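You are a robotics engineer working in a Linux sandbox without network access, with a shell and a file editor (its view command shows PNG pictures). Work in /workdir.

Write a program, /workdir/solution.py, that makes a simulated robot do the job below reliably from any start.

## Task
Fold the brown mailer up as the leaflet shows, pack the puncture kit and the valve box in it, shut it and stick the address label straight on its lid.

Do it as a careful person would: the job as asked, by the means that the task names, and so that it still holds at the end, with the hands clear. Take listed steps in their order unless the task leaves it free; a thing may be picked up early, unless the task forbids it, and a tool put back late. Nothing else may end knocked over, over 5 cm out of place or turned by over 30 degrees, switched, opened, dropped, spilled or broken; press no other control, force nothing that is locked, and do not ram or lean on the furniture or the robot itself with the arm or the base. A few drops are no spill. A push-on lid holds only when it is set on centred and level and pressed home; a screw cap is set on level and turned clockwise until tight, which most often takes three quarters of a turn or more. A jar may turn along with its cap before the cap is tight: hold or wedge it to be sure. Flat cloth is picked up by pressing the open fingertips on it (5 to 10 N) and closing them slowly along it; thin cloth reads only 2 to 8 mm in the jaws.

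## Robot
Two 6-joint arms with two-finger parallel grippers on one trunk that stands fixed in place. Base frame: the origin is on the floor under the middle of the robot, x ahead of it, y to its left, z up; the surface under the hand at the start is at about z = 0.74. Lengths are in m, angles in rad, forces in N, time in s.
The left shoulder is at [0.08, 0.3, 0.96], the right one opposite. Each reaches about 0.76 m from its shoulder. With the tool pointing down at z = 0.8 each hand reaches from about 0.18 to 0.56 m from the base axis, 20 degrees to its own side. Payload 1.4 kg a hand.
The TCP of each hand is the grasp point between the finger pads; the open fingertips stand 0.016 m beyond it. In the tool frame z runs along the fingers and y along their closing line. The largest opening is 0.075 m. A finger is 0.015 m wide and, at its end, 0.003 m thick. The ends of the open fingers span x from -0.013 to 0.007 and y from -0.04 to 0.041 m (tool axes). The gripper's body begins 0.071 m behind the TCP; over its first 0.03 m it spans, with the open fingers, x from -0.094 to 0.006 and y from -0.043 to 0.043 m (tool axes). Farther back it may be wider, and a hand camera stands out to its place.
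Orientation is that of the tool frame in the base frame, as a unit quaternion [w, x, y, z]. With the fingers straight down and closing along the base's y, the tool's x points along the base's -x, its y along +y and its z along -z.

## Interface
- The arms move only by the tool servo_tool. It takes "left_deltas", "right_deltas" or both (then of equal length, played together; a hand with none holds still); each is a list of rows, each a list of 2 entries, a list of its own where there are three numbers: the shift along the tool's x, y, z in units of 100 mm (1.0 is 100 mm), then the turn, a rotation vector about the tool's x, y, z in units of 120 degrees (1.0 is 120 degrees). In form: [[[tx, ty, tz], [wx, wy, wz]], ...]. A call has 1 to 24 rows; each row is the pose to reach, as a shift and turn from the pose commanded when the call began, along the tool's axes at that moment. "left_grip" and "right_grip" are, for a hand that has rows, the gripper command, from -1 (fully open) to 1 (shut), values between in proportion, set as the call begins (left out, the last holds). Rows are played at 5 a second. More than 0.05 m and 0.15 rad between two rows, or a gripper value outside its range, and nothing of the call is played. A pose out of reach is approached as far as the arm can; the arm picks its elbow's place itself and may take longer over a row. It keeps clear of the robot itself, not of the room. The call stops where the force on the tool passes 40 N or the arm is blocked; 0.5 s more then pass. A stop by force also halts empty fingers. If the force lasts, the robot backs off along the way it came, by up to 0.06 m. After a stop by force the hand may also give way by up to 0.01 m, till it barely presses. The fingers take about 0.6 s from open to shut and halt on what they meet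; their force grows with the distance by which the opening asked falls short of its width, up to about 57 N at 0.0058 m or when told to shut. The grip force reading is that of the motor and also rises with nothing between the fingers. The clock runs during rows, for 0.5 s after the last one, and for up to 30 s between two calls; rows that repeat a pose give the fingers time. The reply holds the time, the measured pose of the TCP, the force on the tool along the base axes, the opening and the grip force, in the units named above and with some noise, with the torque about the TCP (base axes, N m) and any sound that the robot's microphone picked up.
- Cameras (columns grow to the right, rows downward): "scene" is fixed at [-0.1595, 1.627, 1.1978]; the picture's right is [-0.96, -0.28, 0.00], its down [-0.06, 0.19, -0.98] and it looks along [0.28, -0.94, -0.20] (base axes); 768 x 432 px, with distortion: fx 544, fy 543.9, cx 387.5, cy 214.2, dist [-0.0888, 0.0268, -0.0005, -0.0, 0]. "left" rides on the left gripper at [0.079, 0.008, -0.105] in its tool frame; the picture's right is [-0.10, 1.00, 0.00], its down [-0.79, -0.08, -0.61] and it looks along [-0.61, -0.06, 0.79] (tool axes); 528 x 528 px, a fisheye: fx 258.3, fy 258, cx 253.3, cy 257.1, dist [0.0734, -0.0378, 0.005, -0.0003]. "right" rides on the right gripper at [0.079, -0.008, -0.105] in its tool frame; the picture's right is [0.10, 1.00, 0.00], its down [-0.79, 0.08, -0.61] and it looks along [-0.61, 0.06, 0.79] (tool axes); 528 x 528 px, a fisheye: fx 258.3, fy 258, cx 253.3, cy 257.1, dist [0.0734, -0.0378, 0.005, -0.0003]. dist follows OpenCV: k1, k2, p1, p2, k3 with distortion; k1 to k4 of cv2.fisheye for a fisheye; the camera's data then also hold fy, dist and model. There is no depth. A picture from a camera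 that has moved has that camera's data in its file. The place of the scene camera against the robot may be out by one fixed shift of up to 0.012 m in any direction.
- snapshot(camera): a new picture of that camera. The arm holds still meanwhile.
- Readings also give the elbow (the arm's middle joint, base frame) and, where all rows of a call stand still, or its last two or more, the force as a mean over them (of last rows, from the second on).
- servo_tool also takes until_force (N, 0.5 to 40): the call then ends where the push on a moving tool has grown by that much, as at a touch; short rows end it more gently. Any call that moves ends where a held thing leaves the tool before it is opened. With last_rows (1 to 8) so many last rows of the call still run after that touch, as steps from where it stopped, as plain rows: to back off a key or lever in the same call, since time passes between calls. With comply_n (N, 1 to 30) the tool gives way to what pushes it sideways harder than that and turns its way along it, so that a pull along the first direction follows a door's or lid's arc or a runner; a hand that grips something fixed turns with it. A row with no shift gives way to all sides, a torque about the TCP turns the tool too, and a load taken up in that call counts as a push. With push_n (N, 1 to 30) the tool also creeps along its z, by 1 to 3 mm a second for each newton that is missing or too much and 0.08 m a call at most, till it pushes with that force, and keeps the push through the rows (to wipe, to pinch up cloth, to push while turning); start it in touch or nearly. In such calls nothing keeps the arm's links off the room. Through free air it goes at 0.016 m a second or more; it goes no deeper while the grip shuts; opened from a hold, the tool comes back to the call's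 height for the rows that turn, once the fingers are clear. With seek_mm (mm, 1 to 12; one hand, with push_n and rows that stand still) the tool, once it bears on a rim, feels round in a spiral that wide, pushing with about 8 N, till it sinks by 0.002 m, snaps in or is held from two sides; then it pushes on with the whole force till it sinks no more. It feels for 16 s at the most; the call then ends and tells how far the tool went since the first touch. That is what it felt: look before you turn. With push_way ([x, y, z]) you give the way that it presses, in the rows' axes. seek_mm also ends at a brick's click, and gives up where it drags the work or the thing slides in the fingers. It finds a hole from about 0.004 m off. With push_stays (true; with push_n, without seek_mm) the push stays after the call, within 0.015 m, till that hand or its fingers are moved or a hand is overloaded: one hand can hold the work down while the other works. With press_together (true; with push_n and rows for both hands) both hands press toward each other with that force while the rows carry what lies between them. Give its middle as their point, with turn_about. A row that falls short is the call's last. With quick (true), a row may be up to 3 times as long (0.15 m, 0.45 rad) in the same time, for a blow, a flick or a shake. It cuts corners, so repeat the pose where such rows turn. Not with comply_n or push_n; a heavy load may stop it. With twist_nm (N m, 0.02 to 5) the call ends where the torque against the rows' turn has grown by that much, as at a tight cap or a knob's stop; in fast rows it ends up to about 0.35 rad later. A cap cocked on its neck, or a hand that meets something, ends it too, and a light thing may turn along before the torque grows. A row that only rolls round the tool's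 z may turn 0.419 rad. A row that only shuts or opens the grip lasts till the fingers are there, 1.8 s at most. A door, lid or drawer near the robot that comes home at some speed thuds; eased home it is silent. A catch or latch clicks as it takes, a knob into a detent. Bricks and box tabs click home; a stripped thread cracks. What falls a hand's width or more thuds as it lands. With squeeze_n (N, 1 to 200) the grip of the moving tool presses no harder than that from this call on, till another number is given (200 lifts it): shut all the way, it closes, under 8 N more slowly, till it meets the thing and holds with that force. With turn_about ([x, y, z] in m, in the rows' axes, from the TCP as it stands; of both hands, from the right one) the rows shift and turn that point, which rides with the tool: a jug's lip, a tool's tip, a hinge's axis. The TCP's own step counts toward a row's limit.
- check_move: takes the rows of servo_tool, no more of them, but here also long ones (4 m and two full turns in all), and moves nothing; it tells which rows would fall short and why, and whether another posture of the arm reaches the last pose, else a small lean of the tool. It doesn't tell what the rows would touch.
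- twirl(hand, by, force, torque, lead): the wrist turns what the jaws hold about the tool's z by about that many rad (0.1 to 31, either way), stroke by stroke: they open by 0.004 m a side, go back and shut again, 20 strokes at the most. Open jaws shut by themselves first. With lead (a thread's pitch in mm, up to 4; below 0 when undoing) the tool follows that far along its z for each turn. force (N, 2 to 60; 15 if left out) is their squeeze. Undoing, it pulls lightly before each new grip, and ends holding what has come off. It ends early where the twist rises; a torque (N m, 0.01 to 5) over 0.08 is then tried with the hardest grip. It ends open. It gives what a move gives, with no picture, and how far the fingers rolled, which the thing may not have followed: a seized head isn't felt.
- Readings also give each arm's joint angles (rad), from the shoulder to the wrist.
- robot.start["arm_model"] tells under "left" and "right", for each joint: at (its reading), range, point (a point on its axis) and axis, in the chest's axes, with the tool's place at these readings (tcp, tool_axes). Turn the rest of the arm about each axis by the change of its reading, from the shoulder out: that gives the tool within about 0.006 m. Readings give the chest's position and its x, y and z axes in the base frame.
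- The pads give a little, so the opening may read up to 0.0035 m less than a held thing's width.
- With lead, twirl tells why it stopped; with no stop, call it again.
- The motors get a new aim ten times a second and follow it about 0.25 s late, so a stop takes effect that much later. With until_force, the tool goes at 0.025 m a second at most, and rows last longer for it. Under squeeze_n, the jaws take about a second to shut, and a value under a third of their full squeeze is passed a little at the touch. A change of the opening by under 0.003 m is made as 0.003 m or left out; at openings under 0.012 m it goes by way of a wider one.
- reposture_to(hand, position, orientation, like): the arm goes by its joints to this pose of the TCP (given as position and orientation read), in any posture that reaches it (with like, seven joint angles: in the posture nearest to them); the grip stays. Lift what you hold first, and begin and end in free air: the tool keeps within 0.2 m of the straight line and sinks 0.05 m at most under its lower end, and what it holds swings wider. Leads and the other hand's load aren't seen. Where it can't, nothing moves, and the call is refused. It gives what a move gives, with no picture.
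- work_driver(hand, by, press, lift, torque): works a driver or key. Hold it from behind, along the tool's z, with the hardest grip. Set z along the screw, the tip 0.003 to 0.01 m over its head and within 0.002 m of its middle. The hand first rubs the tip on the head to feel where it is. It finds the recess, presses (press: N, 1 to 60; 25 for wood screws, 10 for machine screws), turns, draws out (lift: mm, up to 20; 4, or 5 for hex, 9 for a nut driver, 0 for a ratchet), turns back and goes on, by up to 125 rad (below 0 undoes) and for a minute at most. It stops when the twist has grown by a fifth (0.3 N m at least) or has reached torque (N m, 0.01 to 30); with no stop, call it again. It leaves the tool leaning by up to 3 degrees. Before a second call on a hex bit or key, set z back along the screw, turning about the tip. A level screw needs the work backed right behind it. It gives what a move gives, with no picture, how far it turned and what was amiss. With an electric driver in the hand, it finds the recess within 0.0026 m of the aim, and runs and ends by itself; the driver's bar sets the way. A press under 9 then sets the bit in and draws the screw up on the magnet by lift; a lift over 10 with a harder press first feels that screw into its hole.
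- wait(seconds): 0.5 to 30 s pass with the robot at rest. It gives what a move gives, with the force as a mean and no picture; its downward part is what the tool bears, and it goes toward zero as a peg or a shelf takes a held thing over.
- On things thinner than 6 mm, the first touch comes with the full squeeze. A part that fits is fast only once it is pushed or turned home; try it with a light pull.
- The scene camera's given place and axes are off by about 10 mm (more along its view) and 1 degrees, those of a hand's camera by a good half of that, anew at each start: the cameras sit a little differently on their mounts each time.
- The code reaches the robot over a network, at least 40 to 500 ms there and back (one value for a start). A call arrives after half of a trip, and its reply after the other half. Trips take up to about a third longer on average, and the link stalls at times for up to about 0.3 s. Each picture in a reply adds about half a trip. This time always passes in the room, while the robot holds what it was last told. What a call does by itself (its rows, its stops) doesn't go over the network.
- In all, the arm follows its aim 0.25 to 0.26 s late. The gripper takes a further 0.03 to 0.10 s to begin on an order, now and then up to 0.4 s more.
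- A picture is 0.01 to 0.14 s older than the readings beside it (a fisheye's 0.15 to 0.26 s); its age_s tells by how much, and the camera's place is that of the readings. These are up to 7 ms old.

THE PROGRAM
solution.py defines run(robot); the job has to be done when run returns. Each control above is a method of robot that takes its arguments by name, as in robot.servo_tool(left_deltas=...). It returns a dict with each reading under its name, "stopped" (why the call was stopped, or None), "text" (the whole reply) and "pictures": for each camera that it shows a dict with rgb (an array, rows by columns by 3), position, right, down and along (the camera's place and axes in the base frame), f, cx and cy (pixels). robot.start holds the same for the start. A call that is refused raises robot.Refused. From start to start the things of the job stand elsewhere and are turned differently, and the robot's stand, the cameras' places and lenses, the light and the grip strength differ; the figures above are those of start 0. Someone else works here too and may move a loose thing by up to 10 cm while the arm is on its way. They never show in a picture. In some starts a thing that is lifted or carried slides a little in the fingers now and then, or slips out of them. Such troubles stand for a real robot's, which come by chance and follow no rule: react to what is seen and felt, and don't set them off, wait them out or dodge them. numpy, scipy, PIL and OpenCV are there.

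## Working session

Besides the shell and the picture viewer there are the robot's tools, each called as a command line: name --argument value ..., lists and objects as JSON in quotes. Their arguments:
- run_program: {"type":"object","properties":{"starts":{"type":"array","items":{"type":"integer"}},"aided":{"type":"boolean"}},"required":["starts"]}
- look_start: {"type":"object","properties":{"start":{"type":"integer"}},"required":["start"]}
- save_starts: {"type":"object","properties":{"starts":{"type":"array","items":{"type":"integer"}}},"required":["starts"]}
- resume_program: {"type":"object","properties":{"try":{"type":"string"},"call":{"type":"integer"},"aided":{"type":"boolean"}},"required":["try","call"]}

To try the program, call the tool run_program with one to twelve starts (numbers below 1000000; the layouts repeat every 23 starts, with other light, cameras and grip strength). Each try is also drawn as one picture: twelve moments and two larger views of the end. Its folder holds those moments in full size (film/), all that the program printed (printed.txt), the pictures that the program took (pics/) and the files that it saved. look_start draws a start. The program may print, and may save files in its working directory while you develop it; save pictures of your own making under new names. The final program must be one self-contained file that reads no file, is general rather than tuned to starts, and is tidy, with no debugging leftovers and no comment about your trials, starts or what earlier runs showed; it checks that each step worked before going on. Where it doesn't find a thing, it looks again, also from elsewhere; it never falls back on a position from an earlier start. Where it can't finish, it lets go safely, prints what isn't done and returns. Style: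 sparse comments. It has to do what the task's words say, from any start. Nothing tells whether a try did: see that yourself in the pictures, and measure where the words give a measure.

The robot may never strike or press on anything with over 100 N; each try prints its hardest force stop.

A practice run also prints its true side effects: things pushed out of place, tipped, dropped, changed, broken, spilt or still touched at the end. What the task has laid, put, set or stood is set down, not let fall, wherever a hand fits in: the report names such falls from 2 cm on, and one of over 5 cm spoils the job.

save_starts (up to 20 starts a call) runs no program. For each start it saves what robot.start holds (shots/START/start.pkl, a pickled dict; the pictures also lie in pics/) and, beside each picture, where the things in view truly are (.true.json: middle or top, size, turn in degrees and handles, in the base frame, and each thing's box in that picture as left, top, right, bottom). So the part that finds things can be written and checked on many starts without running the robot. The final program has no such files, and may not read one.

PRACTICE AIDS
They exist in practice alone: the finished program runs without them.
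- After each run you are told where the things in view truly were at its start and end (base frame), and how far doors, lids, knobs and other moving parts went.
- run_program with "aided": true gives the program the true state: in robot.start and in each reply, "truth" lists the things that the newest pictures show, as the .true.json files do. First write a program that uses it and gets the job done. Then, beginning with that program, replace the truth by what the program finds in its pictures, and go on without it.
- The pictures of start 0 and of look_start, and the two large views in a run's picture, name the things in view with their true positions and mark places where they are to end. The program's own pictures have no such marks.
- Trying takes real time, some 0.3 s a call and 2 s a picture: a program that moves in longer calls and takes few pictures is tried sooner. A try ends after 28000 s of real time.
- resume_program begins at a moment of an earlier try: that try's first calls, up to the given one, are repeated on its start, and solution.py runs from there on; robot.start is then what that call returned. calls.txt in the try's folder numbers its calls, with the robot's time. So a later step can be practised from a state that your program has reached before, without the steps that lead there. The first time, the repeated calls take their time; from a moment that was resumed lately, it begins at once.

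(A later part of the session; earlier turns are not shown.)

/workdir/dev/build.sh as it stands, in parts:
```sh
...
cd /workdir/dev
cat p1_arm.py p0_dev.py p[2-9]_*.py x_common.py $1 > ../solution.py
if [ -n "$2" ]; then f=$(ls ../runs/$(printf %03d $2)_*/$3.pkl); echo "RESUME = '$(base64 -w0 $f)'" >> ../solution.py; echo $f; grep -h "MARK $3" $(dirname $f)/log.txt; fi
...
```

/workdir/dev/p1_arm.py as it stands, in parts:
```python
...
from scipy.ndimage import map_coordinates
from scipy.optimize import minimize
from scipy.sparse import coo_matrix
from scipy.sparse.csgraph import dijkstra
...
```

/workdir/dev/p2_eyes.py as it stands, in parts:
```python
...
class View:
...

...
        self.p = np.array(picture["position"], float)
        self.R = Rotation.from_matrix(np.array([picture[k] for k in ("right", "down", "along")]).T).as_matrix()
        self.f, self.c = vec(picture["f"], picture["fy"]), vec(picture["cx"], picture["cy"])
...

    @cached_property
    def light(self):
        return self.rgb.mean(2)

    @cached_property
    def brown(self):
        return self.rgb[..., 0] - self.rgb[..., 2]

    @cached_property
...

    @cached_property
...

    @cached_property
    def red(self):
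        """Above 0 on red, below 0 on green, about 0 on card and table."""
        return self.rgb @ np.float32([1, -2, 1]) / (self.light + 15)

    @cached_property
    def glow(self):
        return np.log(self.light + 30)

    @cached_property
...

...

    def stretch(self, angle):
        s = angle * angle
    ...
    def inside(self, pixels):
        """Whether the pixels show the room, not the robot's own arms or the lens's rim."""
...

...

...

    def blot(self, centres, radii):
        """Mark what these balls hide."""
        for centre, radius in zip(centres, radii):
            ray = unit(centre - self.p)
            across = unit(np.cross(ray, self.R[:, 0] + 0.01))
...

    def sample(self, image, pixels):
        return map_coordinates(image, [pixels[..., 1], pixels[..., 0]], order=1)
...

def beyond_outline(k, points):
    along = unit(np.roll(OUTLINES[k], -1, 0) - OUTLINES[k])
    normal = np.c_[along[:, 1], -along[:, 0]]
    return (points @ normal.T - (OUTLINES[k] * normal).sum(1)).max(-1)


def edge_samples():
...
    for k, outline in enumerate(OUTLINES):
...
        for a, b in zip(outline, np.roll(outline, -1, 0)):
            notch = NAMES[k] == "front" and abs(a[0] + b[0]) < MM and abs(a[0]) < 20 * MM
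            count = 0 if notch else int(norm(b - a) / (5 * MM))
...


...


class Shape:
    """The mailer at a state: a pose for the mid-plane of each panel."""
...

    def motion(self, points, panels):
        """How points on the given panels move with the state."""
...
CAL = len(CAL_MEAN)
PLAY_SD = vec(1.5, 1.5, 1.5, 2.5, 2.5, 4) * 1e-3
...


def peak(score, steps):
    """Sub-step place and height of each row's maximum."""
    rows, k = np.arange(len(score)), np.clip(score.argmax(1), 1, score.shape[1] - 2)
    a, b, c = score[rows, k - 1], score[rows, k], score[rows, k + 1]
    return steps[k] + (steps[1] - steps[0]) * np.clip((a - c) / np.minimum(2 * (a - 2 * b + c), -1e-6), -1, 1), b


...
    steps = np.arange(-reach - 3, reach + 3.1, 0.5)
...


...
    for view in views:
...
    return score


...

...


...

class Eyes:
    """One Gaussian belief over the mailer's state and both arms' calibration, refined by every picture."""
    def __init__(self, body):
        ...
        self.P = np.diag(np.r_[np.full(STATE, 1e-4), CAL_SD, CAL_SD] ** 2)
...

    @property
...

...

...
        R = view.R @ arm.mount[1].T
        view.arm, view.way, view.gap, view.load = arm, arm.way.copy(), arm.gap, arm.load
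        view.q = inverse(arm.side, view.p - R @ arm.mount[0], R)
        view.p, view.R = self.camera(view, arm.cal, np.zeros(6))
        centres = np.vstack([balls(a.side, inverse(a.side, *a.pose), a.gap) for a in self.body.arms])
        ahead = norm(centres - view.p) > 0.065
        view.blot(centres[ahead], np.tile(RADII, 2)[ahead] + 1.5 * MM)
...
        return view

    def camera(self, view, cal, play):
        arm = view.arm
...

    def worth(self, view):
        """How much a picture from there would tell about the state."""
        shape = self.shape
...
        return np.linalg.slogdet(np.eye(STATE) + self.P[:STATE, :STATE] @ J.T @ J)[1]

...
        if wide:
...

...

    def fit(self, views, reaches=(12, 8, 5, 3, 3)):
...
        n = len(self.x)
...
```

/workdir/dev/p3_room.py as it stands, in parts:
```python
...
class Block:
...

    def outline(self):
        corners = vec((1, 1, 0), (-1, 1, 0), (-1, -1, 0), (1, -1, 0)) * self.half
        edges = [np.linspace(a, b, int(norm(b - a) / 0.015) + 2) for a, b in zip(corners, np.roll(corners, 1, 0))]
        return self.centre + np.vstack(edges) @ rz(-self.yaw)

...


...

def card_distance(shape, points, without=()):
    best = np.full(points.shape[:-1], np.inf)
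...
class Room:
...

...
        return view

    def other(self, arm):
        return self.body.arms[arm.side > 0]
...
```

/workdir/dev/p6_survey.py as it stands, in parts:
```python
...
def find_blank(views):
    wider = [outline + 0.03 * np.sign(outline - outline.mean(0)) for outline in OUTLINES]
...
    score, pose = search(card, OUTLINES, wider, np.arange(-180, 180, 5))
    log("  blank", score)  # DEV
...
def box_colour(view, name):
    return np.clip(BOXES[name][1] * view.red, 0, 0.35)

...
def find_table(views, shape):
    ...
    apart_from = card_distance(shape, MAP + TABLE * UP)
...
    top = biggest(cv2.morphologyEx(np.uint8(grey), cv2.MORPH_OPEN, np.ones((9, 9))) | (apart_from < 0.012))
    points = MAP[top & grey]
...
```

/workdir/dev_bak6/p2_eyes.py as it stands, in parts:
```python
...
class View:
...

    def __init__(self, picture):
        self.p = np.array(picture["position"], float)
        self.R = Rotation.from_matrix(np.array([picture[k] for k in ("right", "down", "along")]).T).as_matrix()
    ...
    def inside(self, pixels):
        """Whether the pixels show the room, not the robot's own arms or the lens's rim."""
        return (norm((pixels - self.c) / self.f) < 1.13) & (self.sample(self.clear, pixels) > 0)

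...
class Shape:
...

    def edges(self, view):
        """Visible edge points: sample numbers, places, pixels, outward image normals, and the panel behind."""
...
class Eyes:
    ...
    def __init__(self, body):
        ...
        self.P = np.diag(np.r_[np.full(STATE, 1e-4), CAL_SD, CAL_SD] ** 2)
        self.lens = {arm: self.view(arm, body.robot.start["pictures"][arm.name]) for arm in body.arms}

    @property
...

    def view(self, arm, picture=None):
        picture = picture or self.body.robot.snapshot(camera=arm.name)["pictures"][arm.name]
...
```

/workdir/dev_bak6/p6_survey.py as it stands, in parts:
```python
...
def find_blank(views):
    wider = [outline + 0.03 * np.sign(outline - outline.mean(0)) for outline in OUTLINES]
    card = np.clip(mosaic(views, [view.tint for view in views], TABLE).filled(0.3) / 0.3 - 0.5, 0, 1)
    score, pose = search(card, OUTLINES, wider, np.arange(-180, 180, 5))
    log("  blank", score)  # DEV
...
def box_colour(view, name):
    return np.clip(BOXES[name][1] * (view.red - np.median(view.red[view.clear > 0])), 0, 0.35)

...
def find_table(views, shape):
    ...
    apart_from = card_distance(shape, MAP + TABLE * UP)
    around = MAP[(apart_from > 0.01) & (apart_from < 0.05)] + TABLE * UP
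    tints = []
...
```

```bash
cd /workdir/dev && cp -r /workdir/dev /workdir/dev_bak6 && cat > ../tmp/e2.py <<'E'
exec(open('/workdir/tmp/ed.py').read())
f='p2_eyes.py'
sub(f,'''    def __init__(self, picture):
        self.p''','''    def stretch''','''    def __init__(self, picture, white=np.ones(3)):
        self.p = np.array(picture["position"], float)
        self.R = Rotation.from_matrix(np.array([picture[k] for k in ("right", "down", "along")]).T).as_matrix()
        self.f, self.c = vec(picture["f"], picture["fy"]), vec(picture["cx"], picture["cy"])
        self.k, self.white = np.array(picture["dist"], float), white
        self.rgb = cv2.GaussianBlur(np.asarray(picture["rgb"], np.float32), (0, 0), 0.7) / np.float32(white)
        self.clear = np.uint8(norm((np.indices(self.rgb.shape[:2])[::-1].transpose(1, 2, 0) - self.c) / self.f) < 1.13)
        self.backdrop = np.ones_like(self.clear)

    @cached_property
    def light(self):
        return self.rgb.mean(2)

    @cached_property
    def brown(self):
        return self.rgb[..., 0] - self.rgb[..., 2]

    @cached_property
    def headroom(self):
        """How much redder than blue card would show there; glare leaves little."""
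        return np.clip(np.log((255 / self.white[0] + 8) / (self.rgb[..., 2] + 8)), 0.1, 0.45)

    @cached_property
    def card(self):
        """About 1 on card and 0 on the table."""
        return np.clip(np.log((self.rgb[..., 0] + 8) / (self.rgb[..., 2] + 8)) / self.headroom, 0, 1)

    @cached_property
    def red(self):
        """Above 0 on red, below 0 on green, about 0 on card and table."""
        return self.rgb @ np.float32([1, -2, 1]) / (self.light + 15)

    @cached_property
    def glow(self):
        return np.log(self.light + 30)

    @cached_property
    def votes(self):
        """At half size: how much each pixel speaks for or against the mailer's covering it."""
        vote = np.clip(4 * self.card - 2, -1, self.backdrop) * np.clip(8 * self.headroom - 0.8, 0, 1)
        return np.float32(vote * self.clear * (np.abs(self.red) < 0.4))[::2, ::2].copy()

    def table_colour(self):
        pixels = self.project(vec(*product(np.arange(0.3, 0.65, 0.01), np.arange(-0.45, 0.45, 0.01), [TABLE])))
        colours = self.rgb[tuple(np.int32(pixels[self.inside(pixels)]).T[::-1])]
        colours = colours[(colours.min(1) > 60) & (colours.max(1) < 240)]
        tint = colours[:, 0] / colours[:, 2]
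        grey = np.median(colours[np.abs(tint - np.percentile(tint, 20, method="lower")) < 0.06], 0)
        return grey / grey.mean()

''')
rep(f,'''        return (norm((pixels - self.c) / self.f) < 1.13) & (self.sample(self.clear, pixels) > 0)''','''        return self.sample(self.clear, pixels) > 0''')
sub(f,'''    def blot(self''','''    def sample''','''    def paint(self, mask, points):
        """Clear the mask where a convex thing with these points shows."""
        points = points[unit(points - self.p) @ self.R[:, 2] > 0.1]
        if len(points) > 2:
            cv2.fillConvexPoly(mask, cv2.convexHull(np.int32(self.project(points).round())), 0)

    def blot(self, centres, radii):
        """Mark what these balls hide."""
        for centre, radius in zip(centres, radii):
            ray = unit(centre - self.p)
            across = unit(np.cross(ray, self.R[:, 0] + 0.01))
            self.paint(self.clear, centre + radius * polar(np.arange(0, 360, 22.5)).T @ [across, np.cross(ray, across)])

''')
sub(f,'def edge_samples():','class Shape','''def beyond_outline(k, points):
    along = unit(np.roll(OUTLINES[k], -1, 0) - OUTLINES[k])
    normal = np.c_[along[:, 1], -along[:, 0]]
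    return (points @ normal.T - (OUTLINES[k] * normal).sum(1)).max(-1)


def edge_samples():
    """Points along each panel's outline, the outward way at each, and whether the card is cut there."""
    samples = []
    for k, outline in enumerate(OUTLINES):
        joined = [j for j, parent in enumerate(PARENT) if parent == k or j == PARENT[k]]
        for a, b in zip(outline, np.roll(outline, -1, 0)):
            notch = NAMES[k] == "front" and abs(a[0] + b[0]) < MM and abs(a[0]) < 20 * MM
            count = 0 if notch else int(norm(b - a) / (5 * MM))
            for point in a + (np.arange(count)[:, None] + 0.5) / max(count, 1) * (b - a):
                cut = min(beyond_outline(j, point) for j in joined) > MM
                samples.append((k, [*point, 0], unit(vec(b[1] - a[1], a[0] - b[0], 0)), cut))
    return map(np.array, zip(*samples))


EDGE_PANEL, EDGE_POINT, EDGE_OUT, EDGE_CUT = edge_samples()
CONTOURS = [np.vstack([np.linspace((*a, 0), (*b, 0), int(norm(b - a) / 0.02) + 1, endpoint=False)
                       for a, b in zip(outline, np.roll(outline, -1, 0))]) for outline in OUTLINES]
# Visible edge points; along is a millimetre of the edge in the picture, and plain tells that the table lies behind.
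Edges = namedtuple("Edges", "panel points pixels normal along plain")


''')
sub(f,'''    def edges(self, view):''','''    def motion''','''    @cached_property
    def contours(self):
        return [t + contour @ R.T for R, t, contour in zip(self.R, self.t, CONTOURS)]

    def cover(self, view):
        """The picture's votes for the mailer's lying like this, in square pixels."""
        mask, start = np.zeros(view.votes.shape, np.uint8), 0
        pixels = np.int32(8 * view.project(np.vstack(self.contours)))
        for contour in CONTOURS:
            cv2.fillPoly(mask, [pixels[start:start + len(contour)]], 1, shift=4)
            start += len(contour)
        return 4 * cv2.mean(view.votes, mask)[0] * cv2.countNonZero(mask)

    def edges(self, view, panels=None):
        k = np.arange(len(EDGE_PANEL)) if panels is None else np.flatnonzero(panels[EDGE_PANEL])
        R = self.R[EDGE_PANEL[k]]
        points, out, up = apply(R, EDGE_POINT[k]) + self.t[EDGE_PANEL[k]], apply(R, EDGE_OUT[k]), R[:, :, 2]
        sight, run = unit(points - view.p), np.cross(out, up)
        across = unit(np.cross(run, sight))
        across *= np.where((across * out).sum(1) < 0, -1, 1)[:, None]
        seen = self.first_hit(view.p, sight)[0] > norm(points - view.p) - 1.5 * MM
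        points = points + up * np.sign((across * up).sum(1))[:, None] * CARD / 2 * MM
        pixels = view.project(points)
        along = view.project(points + run * MM) - pixels
        normal = unit(np.c_[along[:, 1], -along[:, 0]])
        normal *= np.sign(((view.project(points + across * MM) - pixels) * normal).sum(1))[:, None]
        i = np.flatnonzero(seen & view.inside(pixels) & (norm(along) > 0.2))
        beside = pixels[i] + vec(2, 7)[:, None, None] * normal[i]
        near, far = self.first_hit(view.p, view.rays(beside.reshape(-1, 2)))[1].reshape(2, -1)
        behind = np.where(near < 0, far, near)
        facing = self.R[behind, :, 2]
        flush = (np.abs((facing * up[i]).sum(1)) > 0.94) & (np.abs(((points[i] - self.t[behind]) * facing).sum(1)) < 8 * MM)
        keep = ((behind < 0) | EDGE_CUT[k[i]] & ~flush) & view.inside(beside[1])
        plain, i = ((behind < 0) & (view.sample(view.backdrop, beside[1]) > 0))[keep], i[keep]
        return Edges(EDGE_PANEL[k[i]], points[i], pixels[i], normal[i], along[i], plain)

''')
sub(f,'''def peak(score''','''class Eyes''','''def peak(score, steps):
    """Sub-step place and height of each row's maximum."""
    rows, k = np.arange(len(score)), np.clip(score.argmax(1), 1, score.shape[1] - 2)
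    a, b, c = score[rows, k - 1], score[rows, k], score[rows, k + 1]
    return steps[k] + (steps[1] - steps[0]) * np.clip((a - c) / np.minimum(2 * (a - 2 * b + c), -1e-6), -1, 1), b


def contrast(view, edges, reach):
    """Steps across each edge, and how plainly an edge shows at each; 1 is just enough."""
    steps = np.arange(-reach - 3, reach + 3.1, 0.5)
    line = edges.pixels[:, None] + edges.normal[:, None] * steps[:, None]
    brown, card, light = (view.sample(image, line) for image in (view.brown, view.card, view.light))
    onto_table = (card[:, :-12] > 0.6) & (card[:, 12:] < 0.55) & (light[:, 12:] > 0.35 * light[:, :-12])
    glow = view.sample(view.glow, line + vec(-4, -2, 0, 2, 4)[:, None, None, None] * edges.along[:, None]).mean(0)
    return steps[6:-6], np.where(edges.plain[:, None], onto_table * (brown[:, 4:-8] - brown[:, 8:-4]) / 6,
                                 np.abs(glow[:, 4:-8] - glow[:, 8:-4]) * (card[:, :-12] > 0.5) / 0.05)


def likeness(state, views, panels=None):
    """How well the views bear a state out: by the area covered and, for the given panels, by their edges."""
    shape = Shape(state)
    score = -4e5 * max(TABLE - 4 * MM - np.vstack(shape.contours)[:, 2].min(), 0)
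    for view in views:
        score += shape.cover(view)
        if panels is not None:
            edges = shape.edges(view, panels)
            score += 30 * norm(edges.along) @ (np.tanh(contrast(view, edges, 1.5)[1].max(1) / 2) - 0.45)
    return score


def best_pose(state, views, shift=0.015, turn=0.1):
    def at(step):
        return np.r_[state[:3] + step * (shift, shift, turn), state[3:]]

    return at(minimize(lambda step: -likeness(at(step), views), np.zeros(3), method="Nelder-Mead",
                       options=dict(initial_simplex=np.eye(4, 3), xatol=0.1, fatol=np.inf, maxfev=150)).x)


def best_of(states, views):
    """The likeliest of some states that differ in their creases."""
    moving = np.ptp(states, axis=0)[2:] > 0
    panels = MOVES_WITH @ moving[:-1] | moving[-1]
    return states[np.argmax([likeness(state, views, panels) for state in states])]


''')
rep(f,'''        self.lens = {arm: self.view(arm, body.robot.start["pictures"][arm.name]) for arm in body.arms}
''','''        self.lens = {}
        for arm in body.arms:
            picture = body.robot.start["pictures"][arm.name]
            self.lens[arm] = self.place(arm, View(picture, self.place(arm, View(picture)).table_colour()))
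''')
sub(f,'''    def view(self, arm, picture=None):''','''    def camera(self''','''    def view(self, arm):
        picture = self.body.robot.snapshot(camera=arm.name)["pictures"][arm.name]
        return self.place(arm, View(picture, self.lens[arm].white))

    def place(self, arm, view):
        """Give a view its true pose, and mask what the arms hide."""
        R = view.R @ arm.mount[1].T
        view.arm, view.way, view.gap, view.load = arm, arm.way.copy(), arm.gap, arm.load
        view.q = inverse(arm.side, view.p - R @ arm.mount[0], R)
        view.p, view.R = self.camera(view, arm.cal, np.zeros(6))
        centres = np.vstack([balls(a.side, inverse(a.side, *a.pose), a.gap) for a in self.body.arms])
        ahead = norm(centres - view.p) > 0.065
        view.blot(centres[ahead], np.tile(RADII, 2)[ahead] + 1.5 * MM)
        view.paint(view.clear, view.p + (PALM - arm.mount[0]) @ arm.mount[1] @ view.R.T)
        return view

''')
sub(f,'''    def worth(self, view):''',None,'''    def worth(self, view):
        """How much a picture from there would tell about the state."""
        shape = self.shape
        edges = shape.edges(view)
        J = apply(shape.motion(edges.points, edges.panel), view.slope(edges.points, edges.normal)) * np.where(edges.plain, 0.2, 0.08)[:, None]
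        return np.linalg.slogdet(np.eye(STATE) + self.P[:STATE, :STATE] @ J.T @ J)[1]

    def search(self, views, before, wide=False):
        """Move the belief to the state that the views bear out best, however far off; before is the state that it came from."""
        state = self.x[:STATE].copy()
        loose = [k for k in range(3, STATE) if self.P[k, k] > rad(5) ** 2]
        starts = [state, np.r_[state[:3], before[3:]]]
        if wide:
            starts += [np.r_[state[:3] + (*0.07 * polar(way), rad(turn)), state[3:]] for way in (0, 120, 240) for turn in range(0, 360, 45)]
        state = max((best_pose(start, views) for start in starts), key=partial(likeness, views=views))
        for spread in (1, 0.25) if loose else ():
            change = np.r_[0, 0, 0, self.x[3:STATE] - before[3:]]
            if spread == 1 and (np.abs(change) > 0.2).sum() > 1:
                state = best_of(np.r_[state[:3], before[3:]] + np.arange(0, 1.25, 0.04)[:, None] * change, views)
            for k in loose:
                span = rad(3) * np.arange(-40, 41) if spread == 1 and abs(change[k]) > 0.2 or wide else rad(2) * np.arange(-10, 11)
                span = span[(state[k] + span > -0.35) & (state[k] + span < 2.3)]
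                state = best_of(state + span[:, None] * np.eye(STATE)[k], views)
            state = best_pose(state, views, 0.005, 0.03)
        self.moved(8 * MM, 4, state[:3])
        for k in loose:
            self.doubt(k, rad(6), state[k])

    def matches(self, view, shape, reach):
        """Points on the card's edges, each in its panel's axes, and the pixels where the picture has them."""
        edges = shape.edges(view)
        steps, score = contrast(view, edges, reach if reach > 3 else 3)
        offset, height = peak(score * np.exp(-0.5 * (steps / (1.5 * reach)) ** 2), steps)
        found = (height > 1) & (edges.plain | (reach < 7))
        local = apply(shape.R[edges.panel].transpose(0, 2, 1), edges.points - shape.t[edges.panel])
        view.expected = edges.plain.sum()
        return Edges(*(a[found] for a in edges._replace(points=local, pixels=edges.pixels + edges.normal * offset[:, None])))

    def fit(self, views, reaches=(12, 8, 5, 3, 3)):
        """Refine the belief so that the model's edges lie on those in the views, if enough of its outline then does."""
        n = len(self.x)
        prior = np.r_[self.x, np.zeros(6 * len(views))]
        info = np.diag(np.r_[np.zeros(n), np.tile(PLAY_SD ** -2, len(views))])
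        info[:n, :n] = np.linalg.inv(self.P)
        x = prior.copy()

        def place(i, view):
            view.p, view.R = self.camera(view, x[self.cal_slice(view.arm)], x[n + 6 * i:n + 6 * i + 6])

        for reach in reaches:
            shape, found = Shape(x[:STATE]), []
            for i, view in enumerate(views):
                place(i, view)
                found.append(self.matches(view, shape, reach))
            for _ in range(3):
                shape, H, g = Shape(x[:STATE]), info.copy(), info @ (x - prior)
                for i, (view, edges) in enumerate(zip(views, found)):
                    place(i, view)
                    points = apply(shape.R[edges.panel], edges.points) + shape.t[edges.panel]
                    error = ((view.project(points) - edges.pixels) * edges.normal).sum(1)
                    slope = view.slope(points, edges.normal)
                    by_camera = -np.c_[slope, np.cross(points - view.p, slope)]
                    by_cal, by_play = self.camera_motion(view)
                    J = np.zeros((len(points), len(x)))
                    J[:, :STATE] = apply(shape.motion(points, edges.panel), slope)
                    J[:, self.cal_slice(view.arm)] = by_camera @ by_cal
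                    J[:, n + 6 * i:n + 6 * i + 6] = by_camera @ by_play
                    scale = np.hypot(reach / 5, np.where(edges.plain, 0.4, 1) * MM * norm(slope))
                    weight = np.where(edges.plain, 0.25, 0.1) / (scale ** 2 + error ** 2)
                    H += J.T @ (J * weight[:, None])
                    g += J.T @ (weight * error)
                    view.matched = (edges.plain & (np.abs(error) < 2.5 * scale)).sum()
                x -= np.linalg.solve(H, g)
        share = (sum(view.matched for view in views) + 15) / (sum(view.expected for view in views) + 15)
        if share > MATCH:
            self.x, self.P = x[:n], np.linalg.inv(H)[:n, :n]
            for arm in self.body.arms:
                self.body.rebase(arm, self.x[self.cal_slice(arm)].copy())
        else:
            x = prior
        for i, view in enumerate(views):
            place(i, view)
        return share
''')
rep(f,'''PLAY_SD = vec(1.5, 1.5, 1.5, 2.5, 2.5, 4) * 1e-3
''','''PLAY_SD = vec(1.5, 1.5, 1.5, 2.5, 2.5, 4) * 1e-3
PALM = vec(*product((-94, -40, 7), np.linspace(-45, 45, 7), (-110, -84))) * MM
MATCH = 0.55
''')
rep('p1_arm.py','from scipy.sparse import coo','from scipy.optimize import minimize\nfrom scipy.sparse import coo')
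sub('p3_room.py','def beyond_outline','def card_distance','')
rep('p3_room.py','''        return self.centre + np.vstack(edges) @ rz(-self.yaw)
''','''        return self.centre + np.vstack(edges) @ rz(-self.yaw)

    def frame(self):
        return np.vstack([self.outline() + level * self.half * UP for level in (-1, 0, 1)])
''')
rep('p3_room.py','''    def other(self, arm):''','''    def set_off(self, view):
        """Mark where the view has bare table behind the mailer, and what other things may hide."""
        view.backdrop = np.zeros_like(view.clear)
        cv2.fillPoly(view.backdrop, [np.int32(view.project(self.table.outline()))], 1)
        for name, block in [("shelf", SHELF), *self.blocks.items()]:
            view.paint(view.backdrop if name == "leaflet" else view.clear, block.frame())
        return view

    def other(self, arm):''')
f='p6_survey.py'
rep(f,'''    card = np.clip(mosaic(views, [view.tint for view in views], TABLE).filled(0.3) / 0.3 - 0.5, 0, 1)
''','''    card = np.clip(2 * mosaic(views, [view.card for view in views], TABLE).filled(0.5) - 0.5, 0, 1)
''')
sub(f,'''    around = MAP[''','''    top = biggest''','''    colour = [np.maximum(view.card / 4, np.abs(view.red) - 0.05) for view in views]
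    grey = (mosaic(views, colour, TABLE).filled(1) < 0.04) & (MAP[..., 0] > 0.15)
''')
rep(f,"np.clip(BOXES[name][1] * (view.red - np.median(view.red[view.clear > 0])), 0, 0.35)","np.clip(BOXES[name][1] * view.red, 0, 0.35)")
E
python3 ../tmp/e2.py; ./build.sh e18.py; cat > vw.py <<'E'
# recorded views
exec(open('/workdir/dev/off.py').read())
cv2=S.cv2
_J={}
def jobfor(d):
    if d not in _J:
        n=int(d.split('start')[-1].split('_')[0]); pics={}
        J=job(n%23,False)[0]; C=load(d+'/cal.pkl')[1]; J.room.table=C.room.table; J.room.blocks={k:b for k,b in C.room.blocks.items() if k in('feeder','leaflet')}; _J[d]=J
    return _J[d]
def rec(f):
    d=pickle.load(open(f,'rb')); J=jobfor(os.path.dirname(f)); arm=J.body.arms[d['side']<0]; w=d['view']; raw=cv2.imdecode(d['png'],1)
    v=S.View(dict(position=w['p'],right=w['R'][:,0],down=w['R'][:,1],along=w['R'][:,2],f=w['f'][0],fy=w['f'][1],cx=w['c'][0],cy=w['c'][1],dist=w['k'],rgb=raw),w.get('white',J.eyes.lens[arm].white))
    for k in ('q','way','gap','load'): setattr(v,k,w[k])
    v.arm=arm; arm.mount=d['mount']; v.clear&=np.unpackbits(d['clear']).reshape(528,528)
    v.paint(v.clear, v.p + (S.PALM - arm.mount[0]) @ arm.mount[1] @ v.R.T); J.room.set_off(v)
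    v.d=d; v.J=J; v.n=int(f[-8:-4]); v.why=d['why']; v.file=f
    return v
def views(run,start,why=None,first=0,last=9999):
    fs=[f for f in sorted(glob.glob(f'/workdir/runs/{run:03d}_start{start}/v_*.pkl')) if first<=int(f[-8:-4])<=last]
    return [rec(f) for f in fs if why is None or pickle.load(open(f,'rb'))['why'] in why]
def sync_near(v,after=True):
    fs=sorted(glob.glob(os.path.dirname(v.file)+'/s_*.pkl')); fs=[f for f in fs if (int(f[-8:-4])>=v.n)==after]
    return pickle.load(open(fs[0 if after else -1],'rb')) if fs else None
def draw(v,state=None,im=None,scale=1):
    im=np.clip(v.rgb[...,::-1],0,255).astype(np.uint8) if im is None else im
    im=cv2.resize(im,None,fx=scale,fy=scale,interpolation=cv2.INTER_CUBIC)
    if state is not None:
        e=S.Shape(state).edges(v)
        for p,b in zip(e.pixels,e.plain): cv2.circle(im,(int(round((p[0]+.5)*scale-.5)),int(round((p[1]+.5)*scale-.5))),1,(0,255,0) if b else (255,64,0),-1)
    im=np.ascontiguousarray(im[::-1,::-1]); cv2.putText(im,f'{v.n}{v.arm.name[0]} {v.why}',(3,16),0,0.55,(0,255,255),2); return im
def votes(v):
    im=cv2.cvtColor(cv2.resize(np.uint8(127+120*v.votes),(528,528)),cv2.COLOR_GRAY2BGR); im[v.clear==0]=im[v.clear==0]//4+np.uint8(v.rgb[v.clear==0].clip(0,255)*[.7,.7,.7])[:,::-1]; im[v.clear==0,0]=120; return im
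def sheet(ims,cols=4,W=390,name='a'):
    ims=[cv2.resize(i,(W,W*i.shape[0]//i.shape[1]),interpolation=cv2.INTER_AREA) for i in ims]
    while len(ims)%cols: ims.append(ims[0]*0)
    cv2.imwrite(f'/workdir/tmp/{name}.png',np.vstack([np.hstack(ims[i:i+cols]) for i in range(0,len(ims),cols)]))
E
cat > ../tmp/v1.py <<'E'
exec(open('/workdir/dev/vw.py').read())
np.set_printoptions(precision=2)
V=views(61,3,None,286,291)+views(61,3,None,415,430)+views(61,8,None,12,14)
print([(v.white) for v in V])
sheet([draw(v,sync_near(v)['sync'] if v.why=='inspect' else v.d['x'][:S.STATE],votes(v)) for v in V],4,390)
E
python3 ../tmp/v1.py
```

```text
[array([1.03, 1.  , 0.97], dtype=float32), array([0.95, 1.02, 1.03], dtype=float32), array([1.03, 1.  , 0.97], dtype=float32), array([0.95, 1.02, 1.03], dtype=float32), array([0.95, 1.02, 1.03], dtype=float32), array([1.03, 1.  , 0.97], dtype=float32), array([1.04, 1.01, 0.95], dtype=float32), array([1.04, 1.01, 0.95], dtype=float32)]
```

View /workdir/tmp/a.png

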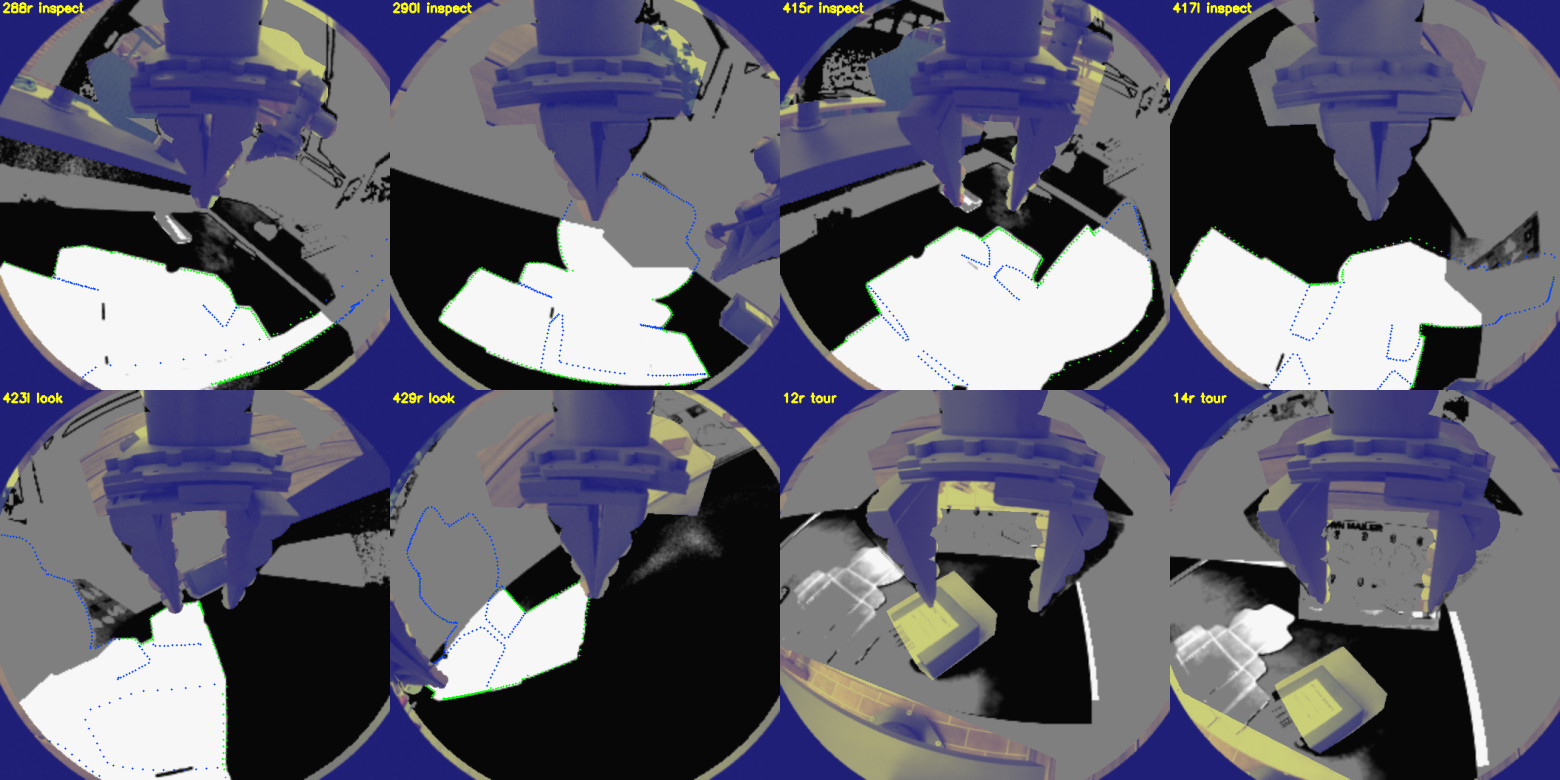

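```bash
cd /workdir/dev && cat > ../tmp/e2.py <<'E'
exec(open('/workdir/tmp/ed.py').read())
rep('p2_eyes.py','PALM = vec(*product((-94, -40, 7), np.linspace(-45, 45, 7), (-110, -84))) * MM','PALM = vec(*product((-94, -40, -3), np.linspace(-43, 43, 7), (-110, -86))) * MM')
rep('p3_room.py','''        cv2.fillPoly(view.backdrop, [np.int32(view.project(self.table.outline()))], 1)''','''        cv2.fillPoly(view.backdrop, [np.int32(view.project(self.table.outline(0.015)))], 1)''')
rep('p3_room.py','''    def outline(self):
        corners = vec((1, 1, 0), (-1, 1, 0), (-1, -1, 0), (1, -1, 0)) * self.half''','''    def outline(self, inset=0):
        corners = vec((1, 1, 0), (-1, 1, 0), (-1, -1, 0), (1, -1, 0)) * (self.half - inset)''')
E
python3 ../tmp/e2.py; ./build.sh e18.py; cat > vt.py <<'E'
# vt.py run start... : offline test of inspect
import os; os.environ['OMP_NUM_THREADS']='1'; os.environ['OPENBLAS_NUM_THREADS']='1'
exec(open('/workdir/dev/vw.py').read())
from multiprocessing import Pool
cv2.setNumThreads(1)
def pairs(run,start):
    d=f'/workdir/runs/{run:03d}_start{start}'; fs=sorted(glob.glob(d+'/v_*.pkl')); out=[]
    fs=[f for f in fs if pickle.load(open(f,'rb'))['why']=='inspect']; last=0
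    for s in sorted(glob.glob(d+'/s_*.pkl')):
        n=int(s[-8:-4]); out.append([f for f in fs if last<int(f[-8:-4])<=n]); last=n
    return [p for p in out if p]
def setup(fs):
    V=[rec(f) for f in fs]; J=V[0].J; E=J.eyes; E.x,E.P=V[-1].d['x'].copy(),V[-1].d['P'].copy()
    b=sync_near(V[0],False); before=b['sync'] if b else np.r_[E.x[:3],np.zeros(S.STATE-3)]
    return V,J,E,before,sync_near(V[-1])
def diff(a,b,lim=2.5):
    return '%s %.1f '%(np.round((a[:2]-b[:2])*1e3),np.degrees(S.wrap(a[2]-b[2])))+' '.join('%s %.0f/%.0f'%(k,np.degrees(a[2+i]),np.degrees(b[2+i])) for k,i in S.INDEX.items() if i and abs(a[2+i]-b[2+i])>np.radians(lim))
def one(fs,shift=None):
    V,J,E,before,s=setup(fs); t=time.time(); true=s['sync']
    if os.environ.get('JUMP'):
        g=np.random.default_rng(V[0].n); E.x[:3]+=np.r_[0.08*S.polar(g.uniform(0,360)),g.uniform(-.6,.6)]
    p=J.state; E.search(V,before); c=J.state; share=E.fit(V,(6,4,3,3))
    return f'{fs[0].split("/")[-2][4:]} {V[0].n} {time.time()-t:.0f}s share {share:.2f} {[int(v.expected) for v in V]} prior {diff(p,true,12)} => {diff(J.state,true)}'
if __name__=='__main__':
    L=[p for n in sys.argv[2:] for p in pairs(int(sys.argv[1]),int(n))]
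    with Pool(2) as P:
        for r in P.imap(one,L): print(r,flush=True)
E
python3 vt.py 61 3
```

```text
start3 65 0s share 0.98 [164, 219] prior [-20.   7.] 21.0  => [2. 1.] 0.4 
start3 83 0s share 0.98 [179, 205] prior [-4.  4.] 7.0  => [1. 2.] 0.2 
start3 102 0s share 0.98 [184, 203] prior [-2.  2.] 4.0  => [1. 1.] 0.4 
start3 121 0s share 0.93 [166, 132] prior [-1. -1.] 0.4  => [-1.  0.] 0.5 
start3 151 3s share 0.98 [199, 221] prior [-2.  2.] 0.8 back 47/32 rock 47/33 => [0. 0.] 0.1 
start3 163 1s share 0.97 [192, 183] prior [-1. -2.] 0.2  => [-2. -0.] 0.2 
start3 184 0s share 0.88 [135, 182] prior [-3.  2.] 10.0  => [-1.  2.] 0.1 
start3 213 1s share 0.87 [164, 206] prior [-2.  6.] 1.9  => [-0.  1.] 0.2 
start3 244 1s share 0.83 [375, 223] prior [-6. -4.] -2.9  => [0. 1.] -0.6 back_ear_r 0/-4 back_ear_l 0/-4
start3 259 1s share 0.93 [225, 206] prior [2. 0.] 0.3  => [ 1. -1.] 0.2 
start3 288 1s share 0.91 [180, 205] prior [-2.  1.] 0.4  => [0. 0.] 0.4 front 78/72
start3 319 1s share 0.83 [186, 215] prior [0. 1.] 0.3  => [-0.  1.] 0.7 front 70/67
start3 339 1s share 0.97 [214, 207] prior [1. 1.] 1.0  => [2. 1.] 0.3 
start3 367 1s share 0.81 [220, 169] prior [-1.  1.] 0.7  => [0. 1.] 0.4 back 84/72
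start3 397 1s share 0.85 [152, 160] prior [-2.  3.] 0.2  => [0. 0.] 0.4 back 73/67
start3 415 1s share 0.94 [169, 128] prior [ 0. -1.] 0.3  => [-0. -1.] 0.6 
```

```bash
cd /workdir/dev && JUMP=1 python3 vt.py 61 3 | sed 's/prior.*=>/=>/'
```

```text
start3 65 0s share 0.98 [164, 219] => [2. 1.] 0.4 
start3 83 0s share 0.98 [179, 205] => [1. 2.] 0.2 
start3 102 0s share 0.98 [184, 203] => [1. 1.] 0.4 
start3 121 1s share 0.93 [166, 132] => [-1.  0.] 0.5 
start3 151 2s share 0.98 [199, 221] => [0. 0.] 0.1 
start3 163 1s share 0.97 [192, 183] => [-2. -0.] 0.2 
start3 184 0s share 0.88 [135, 182] => [-1.  2.] 0.1 
start3 213 1s share 0.87 [164, 206] => [-0.  1.] 0.2 
start3 244 1s share 0.83 [376, 223] => [0. 1.] -0.6 back_ear_r 0/-4 back_ear_l 0/-4
start3 259 0s share 0.93 [225, 206] => [ 1. -1.] 0.2 
start3 288 1s share 0.91 [180, 205] => [0. 0.] 0.4 front 78/72
start3 319 1s share 0.83 [186, 215] => [-0.  1.] 0.7 front 70/67
start3 339 1s share 0.97 [214, 207] => [2. 1.] 0.2 
start3 367 0s share 0.81 [220, 169] => [0. 1.] 0.4 back 84/72
start3 397 0s share 0.85 [152, 159] => [0. 0.] 0.4 back 73/67
start3 415 1s share 0.94 [169, 128] => [-0. -1.] 0.6 
```

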